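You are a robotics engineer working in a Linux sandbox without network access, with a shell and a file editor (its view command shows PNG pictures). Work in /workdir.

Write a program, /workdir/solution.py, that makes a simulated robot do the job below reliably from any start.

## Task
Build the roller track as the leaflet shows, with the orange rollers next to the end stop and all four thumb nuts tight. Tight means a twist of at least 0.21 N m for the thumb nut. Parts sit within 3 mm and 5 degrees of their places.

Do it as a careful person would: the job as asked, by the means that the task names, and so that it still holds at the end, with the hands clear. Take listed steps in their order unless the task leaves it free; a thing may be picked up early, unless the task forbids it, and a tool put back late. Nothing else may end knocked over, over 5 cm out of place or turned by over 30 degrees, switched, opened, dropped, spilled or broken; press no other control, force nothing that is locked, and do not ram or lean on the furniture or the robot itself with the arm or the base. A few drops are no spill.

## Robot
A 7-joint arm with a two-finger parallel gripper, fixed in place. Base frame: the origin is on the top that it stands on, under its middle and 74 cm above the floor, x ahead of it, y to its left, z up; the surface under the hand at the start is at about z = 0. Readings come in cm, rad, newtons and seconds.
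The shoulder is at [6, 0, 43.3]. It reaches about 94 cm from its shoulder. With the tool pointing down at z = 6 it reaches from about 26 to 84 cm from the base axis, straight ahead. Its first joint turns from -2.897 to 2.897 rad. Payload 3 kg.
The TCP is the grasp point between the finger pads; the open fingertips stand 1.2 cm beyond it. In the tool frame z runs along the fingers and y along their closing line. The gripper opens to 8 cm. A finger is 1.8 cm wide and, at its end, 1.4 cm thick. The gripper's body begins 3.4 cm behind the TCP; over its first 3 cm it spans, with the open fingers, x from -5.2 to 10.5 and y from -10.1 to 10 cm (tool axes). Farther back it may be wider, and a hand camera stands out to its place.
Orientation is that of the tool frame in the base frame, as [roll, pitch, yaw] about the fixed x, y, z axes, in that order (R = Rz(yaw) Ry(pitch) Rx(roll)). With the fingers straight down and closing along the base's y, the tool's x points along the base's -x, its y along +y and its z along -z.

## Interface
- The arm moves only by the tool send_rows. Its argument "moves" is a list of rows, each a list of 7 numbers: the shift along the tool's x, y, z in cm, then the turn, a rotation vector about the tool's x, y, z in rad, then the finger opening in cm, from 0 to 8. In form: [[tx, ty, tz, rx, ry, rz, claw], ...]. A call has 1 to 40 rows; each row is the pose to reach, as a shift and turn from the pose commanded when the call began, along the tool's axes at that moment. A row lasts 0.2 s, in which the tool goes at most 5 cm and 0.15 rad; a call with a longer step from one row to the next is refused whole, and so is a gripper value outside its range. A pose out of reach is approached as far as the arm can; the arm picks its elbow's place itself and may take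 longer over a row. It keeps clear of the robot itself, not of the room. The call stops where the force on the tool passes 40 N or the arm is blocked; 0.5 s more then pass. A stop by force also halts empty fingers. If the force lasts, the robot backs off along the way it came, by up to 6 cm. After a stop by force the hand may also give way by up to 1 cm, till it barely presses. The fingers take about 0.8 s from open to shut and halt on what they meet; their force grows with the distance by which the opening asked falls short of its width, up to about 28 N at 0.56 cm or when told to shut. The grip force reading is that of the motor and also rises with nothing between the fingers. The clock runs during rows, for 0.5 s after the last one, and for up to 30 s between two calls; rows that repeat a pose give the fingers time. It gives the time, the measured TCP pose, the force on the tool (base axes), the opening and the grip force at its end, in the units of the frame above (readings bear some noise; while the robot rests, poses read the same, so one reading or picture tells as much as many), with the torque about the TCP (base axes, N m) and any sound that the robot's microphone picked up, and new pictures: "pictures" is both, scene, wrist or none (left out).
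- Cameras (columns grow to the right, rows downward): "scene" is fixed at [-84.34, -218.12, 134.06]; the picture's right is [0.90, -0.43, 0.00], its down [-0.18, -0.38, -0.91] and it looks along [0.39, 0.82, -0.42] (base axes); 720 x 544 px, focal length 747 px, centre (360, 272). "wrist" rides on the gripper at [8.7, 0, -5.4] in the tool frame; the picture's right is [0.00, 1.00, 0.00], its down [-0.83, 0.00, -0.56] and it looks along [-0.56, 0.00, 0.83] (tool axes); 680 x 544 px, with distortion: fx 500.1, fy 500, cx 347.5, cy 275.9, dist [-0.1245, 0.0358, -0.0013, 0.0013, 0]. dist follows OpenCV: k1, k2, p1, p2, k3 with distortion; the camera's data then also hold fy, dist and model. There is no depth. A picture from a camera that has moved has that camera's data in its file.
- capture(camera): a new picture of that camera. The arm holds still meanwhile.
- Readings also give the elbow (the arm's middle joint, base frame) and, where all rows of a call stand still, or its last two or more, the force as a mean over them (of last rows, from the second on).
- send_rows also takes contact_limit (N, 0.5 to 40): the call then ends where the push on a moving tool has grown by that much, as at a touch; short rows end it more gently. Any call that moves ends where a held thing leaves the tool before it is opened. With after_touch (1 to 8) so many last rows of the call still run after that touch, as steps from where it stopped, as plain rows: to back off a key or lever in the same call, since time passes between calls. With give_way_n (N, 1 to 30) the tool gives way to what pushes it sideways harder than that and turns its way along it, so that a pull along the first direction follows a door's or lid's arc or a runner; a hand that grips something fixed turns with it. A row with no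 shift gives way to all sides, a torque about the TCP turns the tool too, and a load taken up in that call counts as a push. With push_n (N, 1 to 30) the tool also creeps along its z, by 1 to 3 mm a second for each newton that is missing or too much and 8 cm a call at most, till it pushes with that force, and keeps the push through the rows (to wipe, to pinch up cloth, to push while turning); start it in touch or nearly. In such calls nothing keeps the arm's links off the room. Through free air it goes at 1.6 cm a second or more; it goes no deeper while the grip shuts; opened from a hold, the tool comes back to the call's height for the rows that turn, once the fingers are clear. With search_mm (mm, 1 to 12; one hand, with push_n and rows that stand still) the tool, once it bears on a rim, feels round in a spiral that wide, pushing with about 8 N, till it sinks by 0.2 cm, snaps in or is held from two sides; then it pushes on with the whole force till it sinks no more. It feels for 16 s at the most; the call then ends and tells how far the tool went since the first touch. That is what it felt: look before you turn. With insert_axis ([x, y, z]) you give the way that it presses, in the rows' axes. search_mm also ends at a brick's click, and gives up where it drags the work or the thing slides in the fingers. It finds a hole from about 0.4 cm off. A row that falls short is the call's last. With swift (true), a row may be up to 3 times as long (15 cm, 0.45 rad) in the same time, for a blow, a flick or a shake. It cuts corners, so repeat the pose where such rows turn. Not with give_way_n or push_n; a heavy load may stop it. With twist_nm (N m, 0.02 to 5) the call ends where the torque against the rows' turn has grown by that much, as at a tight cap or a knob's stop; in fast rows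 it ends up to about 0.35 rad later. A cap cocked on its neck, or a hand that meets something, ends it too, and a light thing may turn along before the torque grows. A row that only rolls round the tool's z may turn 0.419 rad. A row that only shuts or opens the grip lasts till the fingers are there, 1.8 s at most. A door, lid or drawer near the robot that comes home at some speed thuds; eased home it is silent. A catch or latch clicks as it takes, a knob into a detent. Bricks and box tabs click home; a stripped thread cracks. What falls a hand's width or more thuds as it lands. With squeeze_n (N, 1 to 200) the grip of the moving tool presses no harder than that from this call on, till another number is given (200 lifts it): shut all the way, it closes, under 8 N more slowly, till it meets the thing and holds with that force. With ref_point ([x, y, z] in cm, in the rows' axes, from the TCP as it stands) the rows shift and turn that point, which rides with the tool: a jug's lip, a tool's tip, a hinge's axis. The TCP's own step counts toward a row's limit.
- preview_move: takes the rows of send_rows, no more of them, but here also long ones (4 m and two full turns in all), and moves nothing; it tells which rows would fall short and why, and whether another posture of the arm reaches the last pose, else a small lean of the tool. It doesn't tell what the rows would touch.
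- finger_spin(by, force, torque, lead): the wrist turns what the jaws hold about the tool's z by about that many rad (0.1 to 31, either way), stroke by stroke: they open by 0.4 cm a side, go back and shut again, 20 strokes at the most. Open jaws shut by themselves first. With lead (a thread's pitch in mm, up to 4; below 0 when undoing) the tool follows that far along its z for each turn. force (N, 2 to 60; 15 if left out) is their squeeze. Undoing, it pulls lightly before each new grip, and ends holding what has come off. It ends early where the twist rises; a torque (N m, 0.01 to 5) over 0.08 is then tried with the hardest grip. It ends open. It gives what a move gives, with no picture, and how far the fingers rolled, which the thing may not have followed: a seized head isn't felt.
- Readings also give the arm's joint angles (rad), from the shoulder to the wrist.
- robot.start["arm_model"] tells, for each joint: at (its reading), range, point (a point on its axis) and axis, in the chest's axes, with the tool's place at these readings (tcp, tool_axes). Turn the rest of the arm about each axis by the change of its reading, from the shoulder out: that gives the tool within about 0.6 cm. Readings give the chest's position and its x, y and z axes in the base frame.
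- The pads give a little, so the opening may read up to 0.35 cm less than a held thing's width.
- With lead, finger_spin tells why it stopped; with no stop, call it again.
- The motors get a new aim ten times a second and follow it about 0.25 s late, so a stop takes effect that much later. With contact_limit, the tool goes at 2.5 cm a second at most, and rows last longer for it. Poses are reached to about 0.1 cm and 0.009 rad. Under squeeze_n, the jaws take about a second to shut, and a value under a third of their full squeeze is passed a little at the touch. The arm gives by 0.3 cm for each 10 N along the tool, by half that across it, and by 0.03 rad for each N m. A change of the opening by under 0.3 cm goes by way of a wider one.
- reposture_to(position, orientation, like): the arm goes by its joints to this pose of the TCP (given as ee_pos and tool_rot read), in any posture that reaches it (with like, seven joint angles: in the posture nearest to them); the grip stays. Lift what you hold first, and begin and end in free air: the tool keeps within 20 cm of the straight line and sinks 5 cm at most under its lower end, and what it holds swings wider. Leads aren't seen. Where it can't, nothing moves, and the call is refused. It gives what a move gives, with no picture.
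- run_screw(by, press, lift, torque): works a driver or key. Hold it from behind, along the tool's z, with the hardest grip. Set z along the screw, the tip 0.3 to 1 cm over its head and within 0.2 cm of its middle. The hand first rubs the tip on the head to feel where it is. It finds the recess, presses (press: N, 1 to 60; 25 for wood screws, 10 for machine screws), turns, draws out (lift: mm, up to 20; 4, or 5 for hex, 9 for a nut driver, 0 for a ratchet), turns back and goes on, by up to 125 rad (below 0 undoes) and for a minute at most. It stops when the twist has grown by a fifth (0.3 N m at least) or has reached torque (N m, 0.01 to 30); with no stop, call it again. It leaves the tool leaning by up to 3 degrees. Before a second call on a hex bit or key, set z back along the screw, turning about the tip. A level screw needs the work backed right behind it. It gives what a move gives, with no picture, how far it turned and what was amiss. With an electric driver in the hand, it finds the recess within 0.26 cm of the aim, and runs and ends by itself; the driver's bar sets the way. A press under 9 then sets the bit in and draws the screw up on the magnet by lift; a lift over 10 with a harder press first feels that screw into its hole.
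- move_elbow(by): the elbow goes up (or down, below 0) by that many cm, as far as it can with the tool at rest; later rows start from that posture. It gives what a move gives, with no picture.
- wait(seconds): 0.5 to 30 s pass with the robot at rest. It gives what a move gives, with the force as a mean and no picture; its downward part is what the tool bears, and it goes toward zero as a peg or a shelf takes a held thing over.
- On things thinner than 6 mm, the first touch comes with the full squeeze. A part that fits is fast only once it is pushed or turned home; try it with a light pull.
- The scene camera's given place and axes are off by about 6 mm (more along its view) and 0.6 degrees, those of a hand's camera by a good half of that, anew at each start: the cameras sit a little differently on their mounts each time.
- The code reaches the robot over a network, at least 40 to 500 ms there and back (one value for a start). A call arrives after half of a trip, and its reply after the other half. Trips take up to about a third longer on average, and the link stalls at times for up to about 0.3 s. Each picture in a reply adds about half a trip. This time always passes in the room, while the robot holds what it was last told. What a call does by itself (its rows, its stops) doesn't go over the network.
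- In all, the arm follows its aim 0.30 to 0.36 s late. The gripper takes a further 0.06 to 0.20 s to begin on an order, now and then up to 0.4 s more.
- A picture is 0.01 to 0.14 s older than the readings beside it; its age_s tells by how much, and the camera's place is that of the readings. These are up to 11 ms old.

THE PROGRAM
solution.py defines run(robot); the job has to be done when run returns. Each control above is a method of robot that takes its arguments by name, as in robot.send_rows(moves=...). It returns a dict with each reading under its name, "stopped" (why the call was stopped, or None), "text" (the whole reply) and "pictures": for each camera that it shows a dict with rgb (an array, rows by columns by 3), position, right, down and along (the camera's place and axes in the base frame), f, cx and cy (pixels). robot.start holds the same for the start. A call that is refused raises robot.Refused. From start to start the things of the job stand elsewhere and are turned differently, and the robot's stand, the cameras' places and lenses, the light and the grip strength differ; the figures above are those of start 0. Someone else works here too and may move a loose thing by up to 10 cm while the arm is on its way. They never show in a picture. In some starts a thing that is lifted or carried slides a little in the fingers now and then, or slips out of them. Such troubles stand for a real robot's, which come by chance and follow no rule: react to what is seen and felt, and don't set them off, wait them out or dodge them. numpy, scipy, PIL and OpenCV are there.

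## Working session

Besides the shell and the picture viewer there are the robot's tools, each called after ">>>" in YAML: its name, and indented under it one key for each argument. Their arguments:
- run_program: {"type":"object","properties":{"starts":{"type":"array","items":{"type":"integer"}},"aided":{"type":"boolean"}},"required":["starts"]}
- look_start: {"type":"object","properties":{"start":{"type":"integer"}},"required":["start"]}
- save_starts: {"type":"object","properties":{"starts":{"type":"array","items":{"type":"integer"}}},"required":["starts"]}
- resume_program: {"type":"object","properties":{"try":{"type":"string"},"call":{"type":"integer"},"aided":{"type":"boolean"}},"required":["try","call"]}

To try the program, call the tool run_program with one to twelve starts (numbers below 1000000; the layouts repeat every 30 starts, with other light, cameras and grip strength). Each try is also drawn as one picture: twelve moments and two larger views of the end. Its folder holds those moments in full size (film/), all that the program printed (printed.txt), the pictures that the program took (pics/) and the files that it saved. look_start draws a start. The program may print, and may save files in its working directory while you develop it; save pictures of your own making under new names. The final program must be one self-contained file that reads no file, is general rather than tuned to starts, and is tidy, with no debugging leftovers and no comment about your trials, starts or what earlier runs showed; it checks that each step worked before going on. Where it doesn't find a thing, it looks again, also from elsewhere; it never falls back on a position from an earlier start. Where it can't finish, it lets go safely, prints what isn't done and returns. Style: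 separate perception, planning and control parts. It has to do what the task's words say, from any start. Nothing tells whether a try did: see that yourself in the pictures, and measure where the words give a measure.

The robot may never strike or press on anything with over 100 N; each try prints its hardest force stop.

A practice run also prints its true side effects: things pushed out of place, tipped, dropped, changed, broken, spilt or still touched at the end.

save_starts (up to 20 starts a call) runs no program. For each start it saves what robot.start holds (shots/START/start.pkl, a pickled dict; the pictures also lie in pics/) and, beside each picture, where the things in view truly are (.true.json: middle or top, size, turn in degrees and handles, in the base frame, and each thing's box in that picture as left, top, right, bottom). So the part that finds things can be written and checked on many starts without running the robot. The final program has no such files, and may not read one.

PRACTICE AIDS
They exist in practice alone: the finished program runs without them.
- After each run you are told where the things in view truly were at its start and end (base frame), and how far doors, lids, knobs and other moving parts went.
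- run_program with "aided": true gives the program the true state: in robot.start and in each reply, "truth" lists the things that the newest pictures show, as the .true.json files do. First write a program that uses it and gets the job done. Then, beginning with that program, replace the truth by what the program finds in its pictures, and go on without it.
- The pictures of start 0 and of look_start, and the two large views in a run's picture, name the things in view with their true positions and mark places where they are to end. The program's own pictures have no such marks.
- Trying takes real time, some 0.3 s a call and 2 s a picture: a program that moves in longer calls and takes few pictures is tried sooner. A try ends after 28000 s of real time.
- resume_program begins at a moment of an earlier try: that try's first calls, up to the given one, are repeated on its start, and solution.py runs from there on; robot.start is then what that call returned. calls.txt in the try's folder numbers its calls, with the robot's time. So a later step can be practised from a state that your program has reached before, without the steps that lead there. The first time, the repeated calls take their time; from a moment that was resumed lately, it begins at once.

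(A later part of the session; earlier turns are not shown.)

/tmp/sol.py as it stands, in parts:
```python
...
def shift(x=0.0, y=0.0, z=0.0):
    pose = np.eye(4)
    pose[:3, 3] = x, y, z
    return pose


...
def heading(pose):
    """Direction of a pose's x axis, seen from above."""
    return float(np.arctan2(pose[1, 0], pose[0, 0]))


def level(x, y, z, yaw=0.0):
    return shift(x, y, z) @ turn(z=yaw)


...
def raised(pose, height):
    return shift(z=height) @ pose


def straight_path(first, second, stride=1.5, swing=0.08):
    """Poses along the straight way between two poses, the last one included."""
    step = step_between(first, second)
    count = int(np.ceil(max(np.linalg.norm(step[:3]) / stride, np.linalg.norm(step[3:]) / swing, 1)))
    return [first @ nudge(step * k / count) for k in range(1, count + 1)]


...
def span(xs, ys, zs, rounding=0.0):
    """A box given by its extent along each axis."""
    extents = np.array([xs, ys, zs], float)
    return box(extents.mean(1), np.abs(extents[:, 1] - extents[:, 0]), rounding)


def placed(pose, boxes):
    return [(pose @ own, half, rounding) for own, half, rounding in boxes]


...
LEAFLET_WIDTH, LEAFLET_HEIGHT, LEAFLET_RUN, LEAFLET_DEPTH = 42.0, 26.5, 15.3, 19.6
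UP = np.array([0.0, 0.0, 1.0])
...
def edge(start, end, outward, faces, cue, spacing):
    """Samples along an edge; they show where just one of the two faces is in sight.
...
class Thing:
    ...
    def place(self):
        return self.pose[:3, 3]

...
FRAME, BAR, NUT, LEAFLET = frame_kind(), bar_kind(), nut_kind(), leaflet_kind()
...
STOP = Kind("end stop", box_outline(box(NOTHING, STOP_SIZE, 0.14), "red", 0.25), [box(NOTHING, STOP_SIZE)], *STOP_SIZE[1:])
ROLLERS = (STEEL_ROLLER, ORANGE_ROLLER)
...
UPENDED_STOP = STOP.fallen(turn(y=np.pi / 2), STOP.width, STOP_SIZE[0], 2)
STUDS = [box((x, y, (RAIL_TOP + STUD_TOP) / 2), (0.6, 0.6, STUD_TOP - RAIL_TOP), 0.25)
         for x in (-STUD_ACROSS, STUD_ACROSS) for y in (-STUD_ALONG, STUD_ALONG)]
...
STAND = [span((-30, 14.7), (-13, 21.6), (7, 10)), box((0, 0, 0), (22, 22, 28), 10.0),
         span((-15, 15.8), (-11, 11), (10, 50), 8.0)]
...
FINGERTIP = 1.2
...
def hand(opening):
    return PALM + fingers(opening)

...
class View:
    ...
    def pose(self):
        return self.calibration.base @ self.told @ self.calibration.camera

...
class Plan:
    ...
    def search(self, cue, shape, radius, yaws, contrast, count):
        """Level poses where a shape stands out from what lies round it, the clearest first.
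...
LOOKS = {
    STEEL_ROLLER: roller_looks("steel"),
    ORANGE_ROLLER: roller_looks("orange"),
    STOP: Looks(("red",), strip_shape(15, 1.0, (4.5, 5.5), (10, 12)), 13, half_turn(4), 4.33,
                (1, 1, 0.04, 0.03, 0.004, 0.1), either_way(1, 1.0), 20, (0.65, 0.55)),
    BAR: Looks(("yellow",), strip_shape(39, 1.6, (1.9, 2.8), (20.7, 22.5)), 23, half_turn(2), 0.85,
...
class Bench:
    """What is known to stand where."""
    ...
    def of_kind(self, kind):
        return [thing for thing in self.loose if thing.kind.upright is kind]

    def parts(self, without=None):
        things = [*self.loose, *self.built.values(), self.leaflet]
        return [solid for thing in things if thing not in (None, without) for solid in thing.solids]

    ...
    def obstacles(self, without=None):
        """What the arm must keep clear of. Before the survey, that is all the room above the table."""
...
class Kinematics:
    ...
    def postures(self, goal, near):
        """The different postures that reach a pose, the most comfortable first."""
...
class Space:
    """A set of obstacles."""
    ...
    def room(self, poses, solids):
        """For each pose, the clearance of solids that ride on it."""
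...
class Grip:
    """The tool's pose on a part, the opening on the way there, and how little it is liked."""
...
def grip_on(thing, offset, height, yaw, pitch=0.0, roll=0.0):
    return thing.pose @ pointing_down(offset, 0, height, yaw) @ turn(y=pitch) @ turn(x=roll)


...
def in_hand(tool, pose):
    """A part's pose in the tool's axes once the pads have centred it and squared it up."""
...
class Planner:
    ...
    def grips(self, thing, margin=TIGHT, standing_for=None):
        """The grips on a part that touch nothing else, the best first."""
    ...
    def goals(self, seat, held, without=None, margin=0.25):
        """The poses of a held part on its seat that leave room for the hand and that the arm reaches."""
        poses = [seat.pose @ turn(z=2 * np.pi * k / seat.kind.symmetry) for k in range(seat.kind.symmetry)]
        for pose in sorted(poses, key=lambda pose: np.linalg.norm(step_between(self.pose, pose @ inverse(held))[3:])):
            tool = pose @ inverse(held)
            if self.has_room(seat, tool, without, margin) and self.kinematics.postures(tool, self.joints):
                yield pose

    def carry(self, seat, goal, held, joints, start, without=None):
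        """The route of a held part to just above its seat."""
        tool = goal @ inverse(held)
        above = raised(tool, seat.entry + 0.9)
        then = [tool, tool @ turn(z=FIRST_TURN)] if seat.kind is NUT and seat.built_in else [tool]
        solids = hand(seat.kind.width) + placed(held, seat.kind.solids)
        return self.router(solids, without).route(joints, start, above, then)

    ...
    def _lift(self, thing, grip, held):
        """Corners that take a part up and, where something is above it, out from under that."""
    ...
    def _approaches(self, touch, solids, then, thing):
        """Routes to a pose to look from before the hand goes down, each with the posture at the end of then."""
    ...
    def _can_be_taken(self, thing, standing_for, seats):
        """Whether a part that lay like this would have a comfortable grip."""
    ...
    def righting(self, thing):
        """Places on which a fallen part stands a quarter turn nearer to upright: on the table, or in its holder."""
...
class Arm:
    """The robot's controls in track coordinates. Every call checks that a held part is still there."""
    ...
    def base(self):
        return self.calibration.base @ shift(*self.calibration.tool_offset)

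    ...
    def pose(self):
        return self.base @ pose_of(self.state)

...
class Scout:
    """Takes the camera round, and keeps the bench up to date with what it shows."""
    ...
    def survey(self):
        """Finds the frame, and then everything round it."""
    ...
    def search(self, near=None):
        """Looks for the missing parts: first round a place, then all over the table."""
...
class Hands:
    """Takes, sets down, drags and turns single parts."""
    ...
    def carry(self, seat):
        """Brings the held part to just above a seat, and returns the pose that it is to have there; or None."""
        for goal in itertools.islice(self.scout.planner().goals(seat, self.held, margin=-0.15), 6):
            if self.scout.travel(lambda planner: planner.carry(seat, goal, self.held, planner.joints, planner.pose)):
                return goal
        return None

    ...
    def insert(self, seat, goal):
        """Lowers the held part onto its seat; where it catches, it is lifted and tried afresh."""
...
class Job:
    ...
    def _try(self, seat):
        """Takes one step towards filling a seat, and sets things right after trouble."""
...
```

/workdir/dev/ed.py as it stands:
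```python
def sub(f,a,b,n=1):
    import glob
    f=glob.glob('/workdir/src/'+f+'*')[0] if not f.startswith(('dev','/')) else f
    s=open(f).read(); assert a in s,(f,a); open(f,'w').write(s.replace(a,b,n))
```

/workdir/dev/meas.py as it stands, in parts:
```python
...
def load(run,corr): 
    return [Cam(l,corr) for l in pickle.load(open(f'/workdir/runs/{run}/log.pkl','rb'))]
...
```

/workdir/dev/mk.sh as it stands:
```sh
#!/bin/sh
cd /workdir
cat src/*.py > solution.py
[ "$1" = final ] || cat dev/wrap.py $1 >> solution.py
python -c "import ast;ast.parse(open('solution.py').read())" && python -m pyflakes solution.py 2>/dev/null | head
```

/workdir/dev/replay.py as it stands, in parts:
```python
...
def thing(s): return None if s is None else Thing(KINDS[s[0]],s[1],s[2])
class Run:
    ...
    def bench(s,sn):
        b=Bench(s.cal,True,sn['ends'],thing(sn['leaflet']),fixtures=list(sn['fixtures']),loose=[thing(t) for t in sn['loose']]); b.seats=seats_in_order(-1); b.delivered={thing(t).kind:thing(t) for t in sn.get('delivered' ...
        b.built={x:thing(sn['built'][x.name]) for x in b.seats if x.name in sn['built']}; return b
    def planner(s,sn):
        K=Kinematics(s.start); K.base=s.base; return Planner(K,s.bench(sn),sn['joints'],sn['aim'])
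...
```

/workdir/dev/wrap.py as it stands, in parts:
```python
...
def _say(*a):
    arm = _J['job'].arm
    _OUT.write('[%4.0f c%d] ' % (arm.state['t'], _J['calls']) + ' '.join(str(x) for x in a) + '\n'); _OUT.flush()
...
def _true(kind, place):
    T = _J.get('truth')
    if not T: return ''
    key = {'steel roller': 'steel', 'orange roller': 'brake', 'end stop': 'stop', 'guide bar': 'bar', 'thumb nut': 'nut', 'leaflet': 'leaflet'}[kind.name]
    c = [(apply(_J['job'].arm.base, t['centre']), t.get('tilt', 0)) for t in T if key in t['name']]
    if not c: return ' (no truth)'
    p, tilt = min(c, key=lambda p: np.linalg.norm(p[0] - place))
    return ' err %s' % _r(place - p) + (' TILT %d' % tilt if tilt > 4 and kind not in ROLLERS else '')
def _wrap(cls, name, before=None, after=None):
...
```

```bash
cd /workdir && cat > /tmp/e3.py <<'EOF'
import sys; sys.path.insert(0,'/workdir/dev')
from ed import sub
sub('40','''    return [Grip(grip_on(stop, offset * np.cos(yaw), FINGERTIP - 0.15, yaw), 8.0, 0.1 * abs(offset))
            for offset in (0, -2, 2) for yaw in (np.pi, 0)]
''','''    return [Grip(grip_on(stop, offset * np.cos(yaw), -0.15, yaw, pitch) @ shift(0.9 * np.sign(pitch), 0, -FINGERTIP),
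                 8.0, 0.1 * abs(offset) - pitch) for offset in (0, 2) for yaw in (np.pi, 0) for pitch in (0, -0.25)]
''')
sub('40','''    return [Grip(grip_on(stop, -2.4 * np.cos(yaw) * np.sign(pitch), 6.9, yaw, pitch), 2.6, -pitch)
            for yaw in (np.pi, 0) for pitch in (0.8, -0.7)]
''','''    return [Grip(grip_on(stop, -2.2 * np.cos(yaw), height, yaw, pitch), 2.6, 0.1 * height + abs(pitch - 1.1))
            for yaw in (np.pi, 0) for pitch in (0.8, 1.0, 1.2, 1.4) for height in (3.0, 5.0, 6.9)]
''')
sub('40','''"""The hand comes in aslant over an upper corner."""''','''"""The hand comes in aslant over a long edge."""''')
sub('40','''        offsets = (0, -4, 4, -8, 8, -11, 11, -14, 14, -18, 18) if thing.kind is BAR else (0,)
''','''        offsets = [offset for offset in (0, -4, 4, -7, 7, -11, 11, -14, 14, -18, 18) if abs(offset) < thing.kind.outline[:, 0].max()]
''')
sub('40','''            moved = Thing(thing.kind, shift(*step) @ thing.pose)
            way = [raised(pose, 0.35) for pose in straight_path(thing.pose, moved.pose)]
            rooms = Space(self.bench.obstacles(thing)).room([raised(thing.pose, 0.35), *way], thing.kind.solids)
            if rooms.min() >= min(rooms[0] - 0.02, 0.3) and self._can_be_taken(moved, thing, seats):
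''','''            moved = Thing(thing.kind, level(*(thing.place + step)[:2], LOOKS[thing.kind].usual_height, heading(thing.pose)))
            way = [thing.pose, *straight_path(thing.pose, shift(*step) @ thing.pose), moved.pose]
            rooms = Space(self.bench.obstacles(thing)).room([raised(pose, 0.35) for pose in way], thing.kind.solids)
            if rooms.min() >= min(rooms[0] - 0.02, 0.3) and self._can_be_taken(moved, thing, seats):
''')
EOF
python /tmp/e3.py
cat > dev/drop.py <<'EOF'

# ---- scenario: parts are dropped on purpose; the rollers are left out ----
_P = {'end stop': [1.0], 'guide bar': [.8, .8, .5], 'thumb nut': [.7] * 6}
_SKIP = True
def _survey(self, _f=Scout.survey):
    _f(self); b = self.bench
    _J['rng'] = np.random.default_rng(int(abs(self.arm.robot.start['pictures']['wrist']['rgb'].astype(int).sum())))
    if _SKIP:
        b.seats = b.seats[9:]
        for t in [t for t in b.loose if t.kind in ROLLERS]: b.loose.remove(t); b.fixtures += t.solids
Scout.survey = _survey
def _grip(self, kind, *a, _f=Arm.grip):
    r = _f(self, kind, *a); _J['drop'] = None
    if r and not a and not kind.fallen_from and _P.get(kind.name) and _J['rng'].random() < _P[kind.name].pop(0):
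        _J['drop'] = int(_J['rng'].choice([_J['rng'].integers(3, 9), _J['rng'].integers(8, 24)]))
    return r
Arm.grip = _grip
def _call(self, control, aim, _f=Arm._call, **kw):
    if _J.get('drop') is not None and self.load and 'contact_limit' not in kw and 'push_n' not in kw and 'seconds' not in kw:
        rows = kw.get('moves'); n = len(rows) if rows else 6
        if _J['drop'] >= n: _J['drop'] -= n
        else:
            k = _J['drop']; _J['drop'] = None; _J['dropped'] = True; wide = min(8., self.load.width + 1.2)
            rows = rows or [[0.] * 7]; k = min(k, len(rows) - 1)
            rows = rows[:k] + [r[:6] + [wide] for r in rows[k:k + 3]]
            self.robot.send_rows(moves=rows); _say('  DROP')
            r = lambda **_: dict(self.robot.send_rows(moves=[[0.] * 7] * 2), stopped='dropped')
            return _f(self, r, aim)
    return _f(self, control, aim, **kw)
Arm._call = _call
def _cancel(*a, **k): _J['drop'] = None
_wrap(Hands, 'insert', before=_cancel); _wrap(Hands, 'start_nut', before=_cancel)
if _SKIP:
    Hands.tighten_nut = lambda self, seat, nut: None
    def _conf(self, seat, views, _f=Scout.confirms):
        if seat.kind is NUT: _say('  nut on', _true(NUT, seat.pose[:3, 3])); return True
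        return _f(self, seat, views)
    Scout.confirms = _conf
    def _adv(self, seat, _f=Job._advance):
        if self.arm.state['t'] > 2200: raise RuntimeError('time')
        return _f(self, seat)
    Job._advance = _adv
    def _build(self):
        self.scout.survey(); b = self.bench
        for seat in list(b.seats):
            for _ in range(7):
                if seat in b.built: break
                if not b.of_kind(seat.kind): self.scout.search()
                if not b.of_kind(seat.kind): _say('GIVE UP: not seen'); break
                self._try(seat)
            if seat not in b.built:
                _say('GIVE UP', seat.name); print('gave up', seat.name); b.seats.remove(seat)
                if seat.kind is BAR: b.seats = [s for s in b.seats if s.kind is not NUT or s.pose[0, 3] * seat.pose[0, 3] < 0]
                for t in b.of_kind(seat.kind)[:seat.kind is STOP]: b.loose.remove(t); b.fixtures += t.solids
    Job.build = _build
    _missing = Bench.missing
    Bench.missing = lambda self, kind: max(0, _missing(self, kind))
EOF
sh dev/mk.sh dev/drop.py; OMP_NUM_THREADS=1 timeout 500 python /tmp/t11.py 0 flat,upended 024_start5 024_start14 024_start17 024_start2 024_start7
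```

```text
024_start5 flat [-24. -27.   0.] 0.9 0s drag [-1. -9.  0.]
024_start5 flat [-25. -26.   0.] 0.7 2s NONE
024_start5 upended [-14. -34.   9.] -1.6 0s NONE
024_start14 flat [-26. -34.   0.] -2.6 0s drag [ 0. -9.  0.]
024_start14 flat [-25. -31.   0.] 1.5 0s drag [ 0. -9.  0.]
024_start14 upended [-14. -34.   9.] -1.6 0s NONE
024_start17 flat [-25. -40.   0.] 2.3 0s grip [ 0.  0. -1.  0.  0.  0.] -> stop's holder [-14.5 -34.    8.9] tilt 1.00
024_start17 flat [-26. -38.   0.] 2.4 0s grip [ 0.  0. -1.  0.  0.  0.] -> stop's holder [-14.5 -34.    8.9] tilt 1.00
024_start17 upended [-14. -34.   9.] -1.6 0s grip [-2.2  0.  -3.   0.   1.   0. ] -> stop's holder [-14.5 -34.    4.3] tilt 1.00
024_start2 flat [-24. -35.   0.] 1.4 0s drag [ 0. -6.  0.]
024_start2 flat [-25. -42.   0.] -1.1 1s grip [ 2.  0. -1.  0.  0.  0.] -> stop's holder [-14.5 -34.    8.9] tilt 1.00
024_start2 upended [-14. -34.   9.] -1.6 0s NONE
024_start7 flat [-23. -28.   0.] 1.8 0s grip [ 0.  0. -1.  0.  0.  0.] -> stop's holder [-14.5 -34.    8.9] tilt 1.00
024_start7 flat [-25. -30.   0.] -1.9 0s grip [ 0.  0. -1.  0.  0.  0.] -> stop's holder [-14.5 -34.    8.9] tilt 1.00
024_start7 upended [-14. -34.   9.] -1.6 0s grip [-2.2  0.  -3.  -0.   1.   0. ] -> stop's holder [-14.5 -34.    4.3] tilt 1.00
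```

```bash
cd /workdir && cat > /tmp/t12.py <<'EOF'
import sys; sys.path.insert(0,'/workdir/dev')
from replay import *
for name in sys.argv[1:]:
    R=Run(name)
    sn=[s for s in R.snaps if s['tag']=='advance' and s['seat'].startswith('end stop')][0]
    P=R.planner(sn); b=P.bench; old=b.of_kind(STOP)[0]; b.delivered={STOP:old}; b.loose.remove(old)
    print(name,'base',P.kinematics.base[:2,3].round(1))
    t=Thing(UPENDED_STOP,raised(old.pose,4.55)); b.loose.append(t)
    for g in P.grips(t)[:8]:
        held=in_hand(g.pose,t.pose)
        T=[(s,go) for s in P.righting(t) for go in P.goals(s,held,t)]
        lift=P._lift(t,g,held)
        A=list(P._approaches(g.pose,hand(g.opening),lift,t)) if lift else []
        print('  ',g.pose[:3,2].round(1),g.pose[:3,3].round(0),'targets',len(T),'ik',len(P.kinematics.postures(g.pose,P.joints)),'lift',bool(lift),'appr',len(A),'carry',[bool(P.carry(s,go,held,j,lift[-1],t)) for _,j in A[:1] for s,go in T])
EOF
OMP_NUM_THREADS=1 timeout 500 python /tmp/t12.py 024_start5 024_start14 024_start2| cut -c1-150
```

```text
024_start5 base [-40.  -14.4]
   [-0.  -0.9 -0.4] [-14. -32.  12.] targets 2 ik 3 lift True appr 0 carry []
   [-0.   0.7 -0.7] [-14. -36.  16.] targets 0 ik 1 lift True appr 0 carry []
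   [-0.  -0.7 -0.7] [-14. -32.  16.] targets 0 ik 1 lift True appr 0 carry []
024_start14 base [-40.  -24.4]
   [-0.   0.7 -0.7] [-14. -36.  16.] targets 0 ik 1 lift True appr 0 carry []
024_start2 base [-40.  -24.4]
   [-0.   0.7 -0.7] [-14. -36.  16.] targets 0 ik 1 lift True appr 0 carry []
```

```bash
cd /workdir && python - <<'EOF'
import cv2,glob,numpy as np
ims=[]
for s in (2,5,14,7,11,20):
    f=sorted(glob.glob(f'shots/{s}/pics/*scene.png'))[0]; ims.append(cv2.resize(cv2.imread(f),None,fx=.62,fy=.62,interpolation=cv2.INTER_AREA))
cv2.imwrite('/tmp/o.png',np.vstack([np.hstack(ims[:3]),np.hstack(ims[3:])]))
EOF
grep -h survey runs/02[1-4]*/trace.txt | grep -o 'ends \[[^]]*\]' | sort | uniq -c
```

```text
      2 ends [-60.0, 60.0]
      1 ends [-60.0, 60.5]
      5 ends [-60.5, 60.0]
     12 ends [-60.5, 60.5]
      5 ends [-61.0, 60.5]
```

View /tmp/o.png

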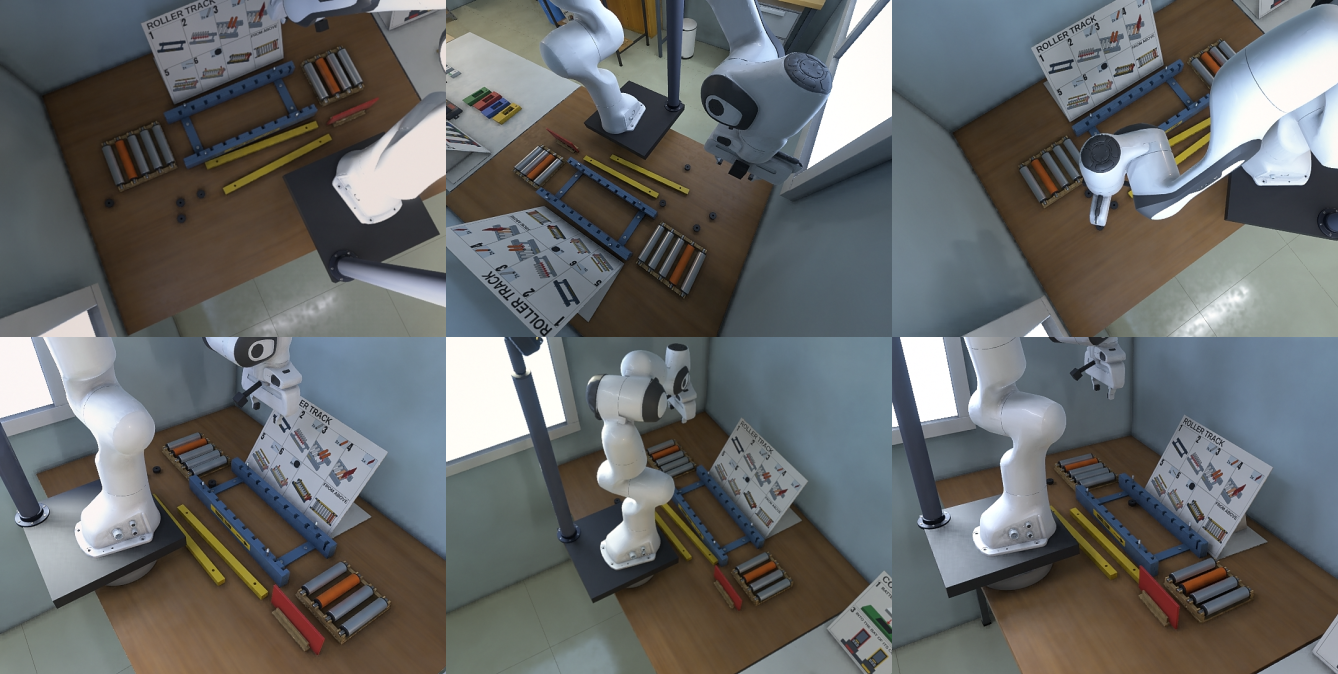

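```bash
cd /workdir && cat > /tmp/e4.py <<'EOF'
import sys; sys.path.insert(0,'/workdir/dev')
from ed import sub
sub('28','''    def obstacles(self, without=None):
        """What the arm must keep clear of. Before the survey, that is all the room above the table."""
        walls = [span((-90, 90), (end, 3 * end), (0, 120)) for end in self.ends]
        if not self.surveyed:
            return placed(self.calibration.base, STAND) + walls + [span((-150, 150), (-150, 150), (0, LEAFLET_HEIGHT))]
        table = [span((-150, 150), (-150, 150), (-10, -0.05)), span((33, 90), (-150, 150), (0, 120))]
        return (placed(self.calibration.base, STAND) + walls + table + FRAME.solids + STUDS
                + self.fixtures + self.parts(without))
''','''    def _beyond(self, end):
        """The room past an end of the table. Behind the stop's holder, the wrist may reach out a little, high up."""
        if STOP not in self.delivered or self.delivered[STOP].place[1] * end < 0:
            return [span((-90, 90), (end, 3 * end), (0, 120))]
        return [span((-90, 90), (end, 3 * end), (0, 12)), span((-3, 90), (end, 3 * end), (0, 120)),
                span((-90, 90), (1.2 * end, 3 * end), (0, 120))]

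    def obstacles(self, without=None):
        """What the arm must keep clear of. Before the survey, that is all the room above the table."""
        around = placed(self.calibration.base, STAND) + [solid for end in self.ends for solid in self._beyond(end)]
        if not self.surveyed:
            return around + [span((-150, 150), (-150, 150), (0, LEAFLET_HEIGHT))]
        table = [span((-150, 150), (-150, 150), (-10, -0.05)), span((33, 90), (-150, 150), (0, 120))]
        return around + table + FRAME.solids + STUDS + self.fixtures + self.parts(without)
''')
EOF
python /tmp/e4.py; sh dev/mk.sh dev/drop.py; OMP_NUM_THREADS=1 timeout 500 python /tmp/t11.py 0 upended 024_start5 024_start14 024_start17 024_start2 024_start7 024_start0 024_start10 024_start11 024_start15 024_start21 024_start24;  OMP_NUM_THREADS=1 timeout 500 python /tmp/t12.py 024_start14 | cut -c1-150
```

```text
024_start5 upended [-14. -34.   9.] -1.6 0s grip [ 2.2  0.  -3.   1.5  0.  -2.8] -> stop's holder [-14.5 -34.    4.3] tilt 1.00
024_start14 upended [-14. -34.   9.] -1.6 0s grip [ 2.2  0.  -3.  -1.5 -0.   2.8] -> stop's holder [-14.5 -34.    4.3] tilt 1.00
024_start17 upended [-14. -34.   9.] -1.6 0s grip [ 2.2  0.  -3.  -1.5 -0.   2.8] -> stop's holder [-14.5 -34.    4.3] tilt 1.00
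024_start2 upended [-14. -34.   9.] -1.6 0s grip [ 2.2  0.  -3.  -1.5 -0.   2.8] -> stop's holder [-14.5 -34.    4.3] tilt 1.00
024_start7 upended [-14. -34.   9.] -1.6 0s grip [-2.2  0.  -3.  -0.   1.   0. ] -> stop's holder [-14.5 -34.    4.3] tilt 1.00
024_start0 upended [-14. -34.   9.] -1.6 0s grip [ 2.2  0.  -3.  -1.5 -0.   2.8] -> stop's holder [-14.5 -34.    4.3] tilt 1.00
024_start10 upended [-15. -34.   9.] -1.6 0s grip [-2.2 -0.  -3.   0.   1.   0. ] -> stop's holder [-14.5 -34.    4.3] tilt 1.00
024_start11 upended [-15. -34.   9.] -1.6 0s grip [-2.2 -0.  -3.  -0.   1.  -0. ] -> stop's holder [-14.5 -34.    4.3] tilt 1.00
024_start15 upended [-14. -34.   9.] -1.6 0s grip [ 2.2  0.  -3.  -1.5 -0.   2.8] -> stop's holder [-14.5 -34.    4.3] tilt 1.00
024_start21 upended [-14. -34.   9.] -1.6 0s grip [ 2.2  0.  -3.  -1.5 -0.   2.8] -> stop's holder [-14.5 -34.    4.3] tilt 1.00
024_start24 upended [-14. -34.   9.] -1.6 0s grip [ 2.2  0.  -3.  -1.5 -0.   2.8] -> stop's holder [-14.5 -34.    4.3] tilt 1.00
024_start14 base [-40.  -24.4]
   [-0.   0.8 -0.5] [-14. -36.  12.] targets 1 ik 1 lift True appr 3 carry [True]
   [-0.   0.9 -0.4] [-14. -36.  12.] targets 1 ik 1 lift True appr 1 carry [True]
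   [-0.   0.8 -0.5] [-14. -36.  14.] targets 1 ik 1 lift True appr 3 carry [True]
   [-0.   0.9 -0.4] [-14. -36.  14.] targets 1 ik 1 lift True appr 1 carry [False]
   [-0.   0.8 -0.5] [-14. -36.  16.] targets 1 ik 1 lift True appr 3 carry [True]
   [-0.   0.9 -0.4] [-14. -36.  16.] targets 1 ik 1 lift True appr 1 carry [False]
   [-0.   0.7 -0.7] [-14. -36.  16.] targets 1 ik 1 lift True appr 4 carry [True]
   [-0.   1.  -0.2] [-14. -36.  16.] targets 1 ik 1 lift True appr 0 carry []
```

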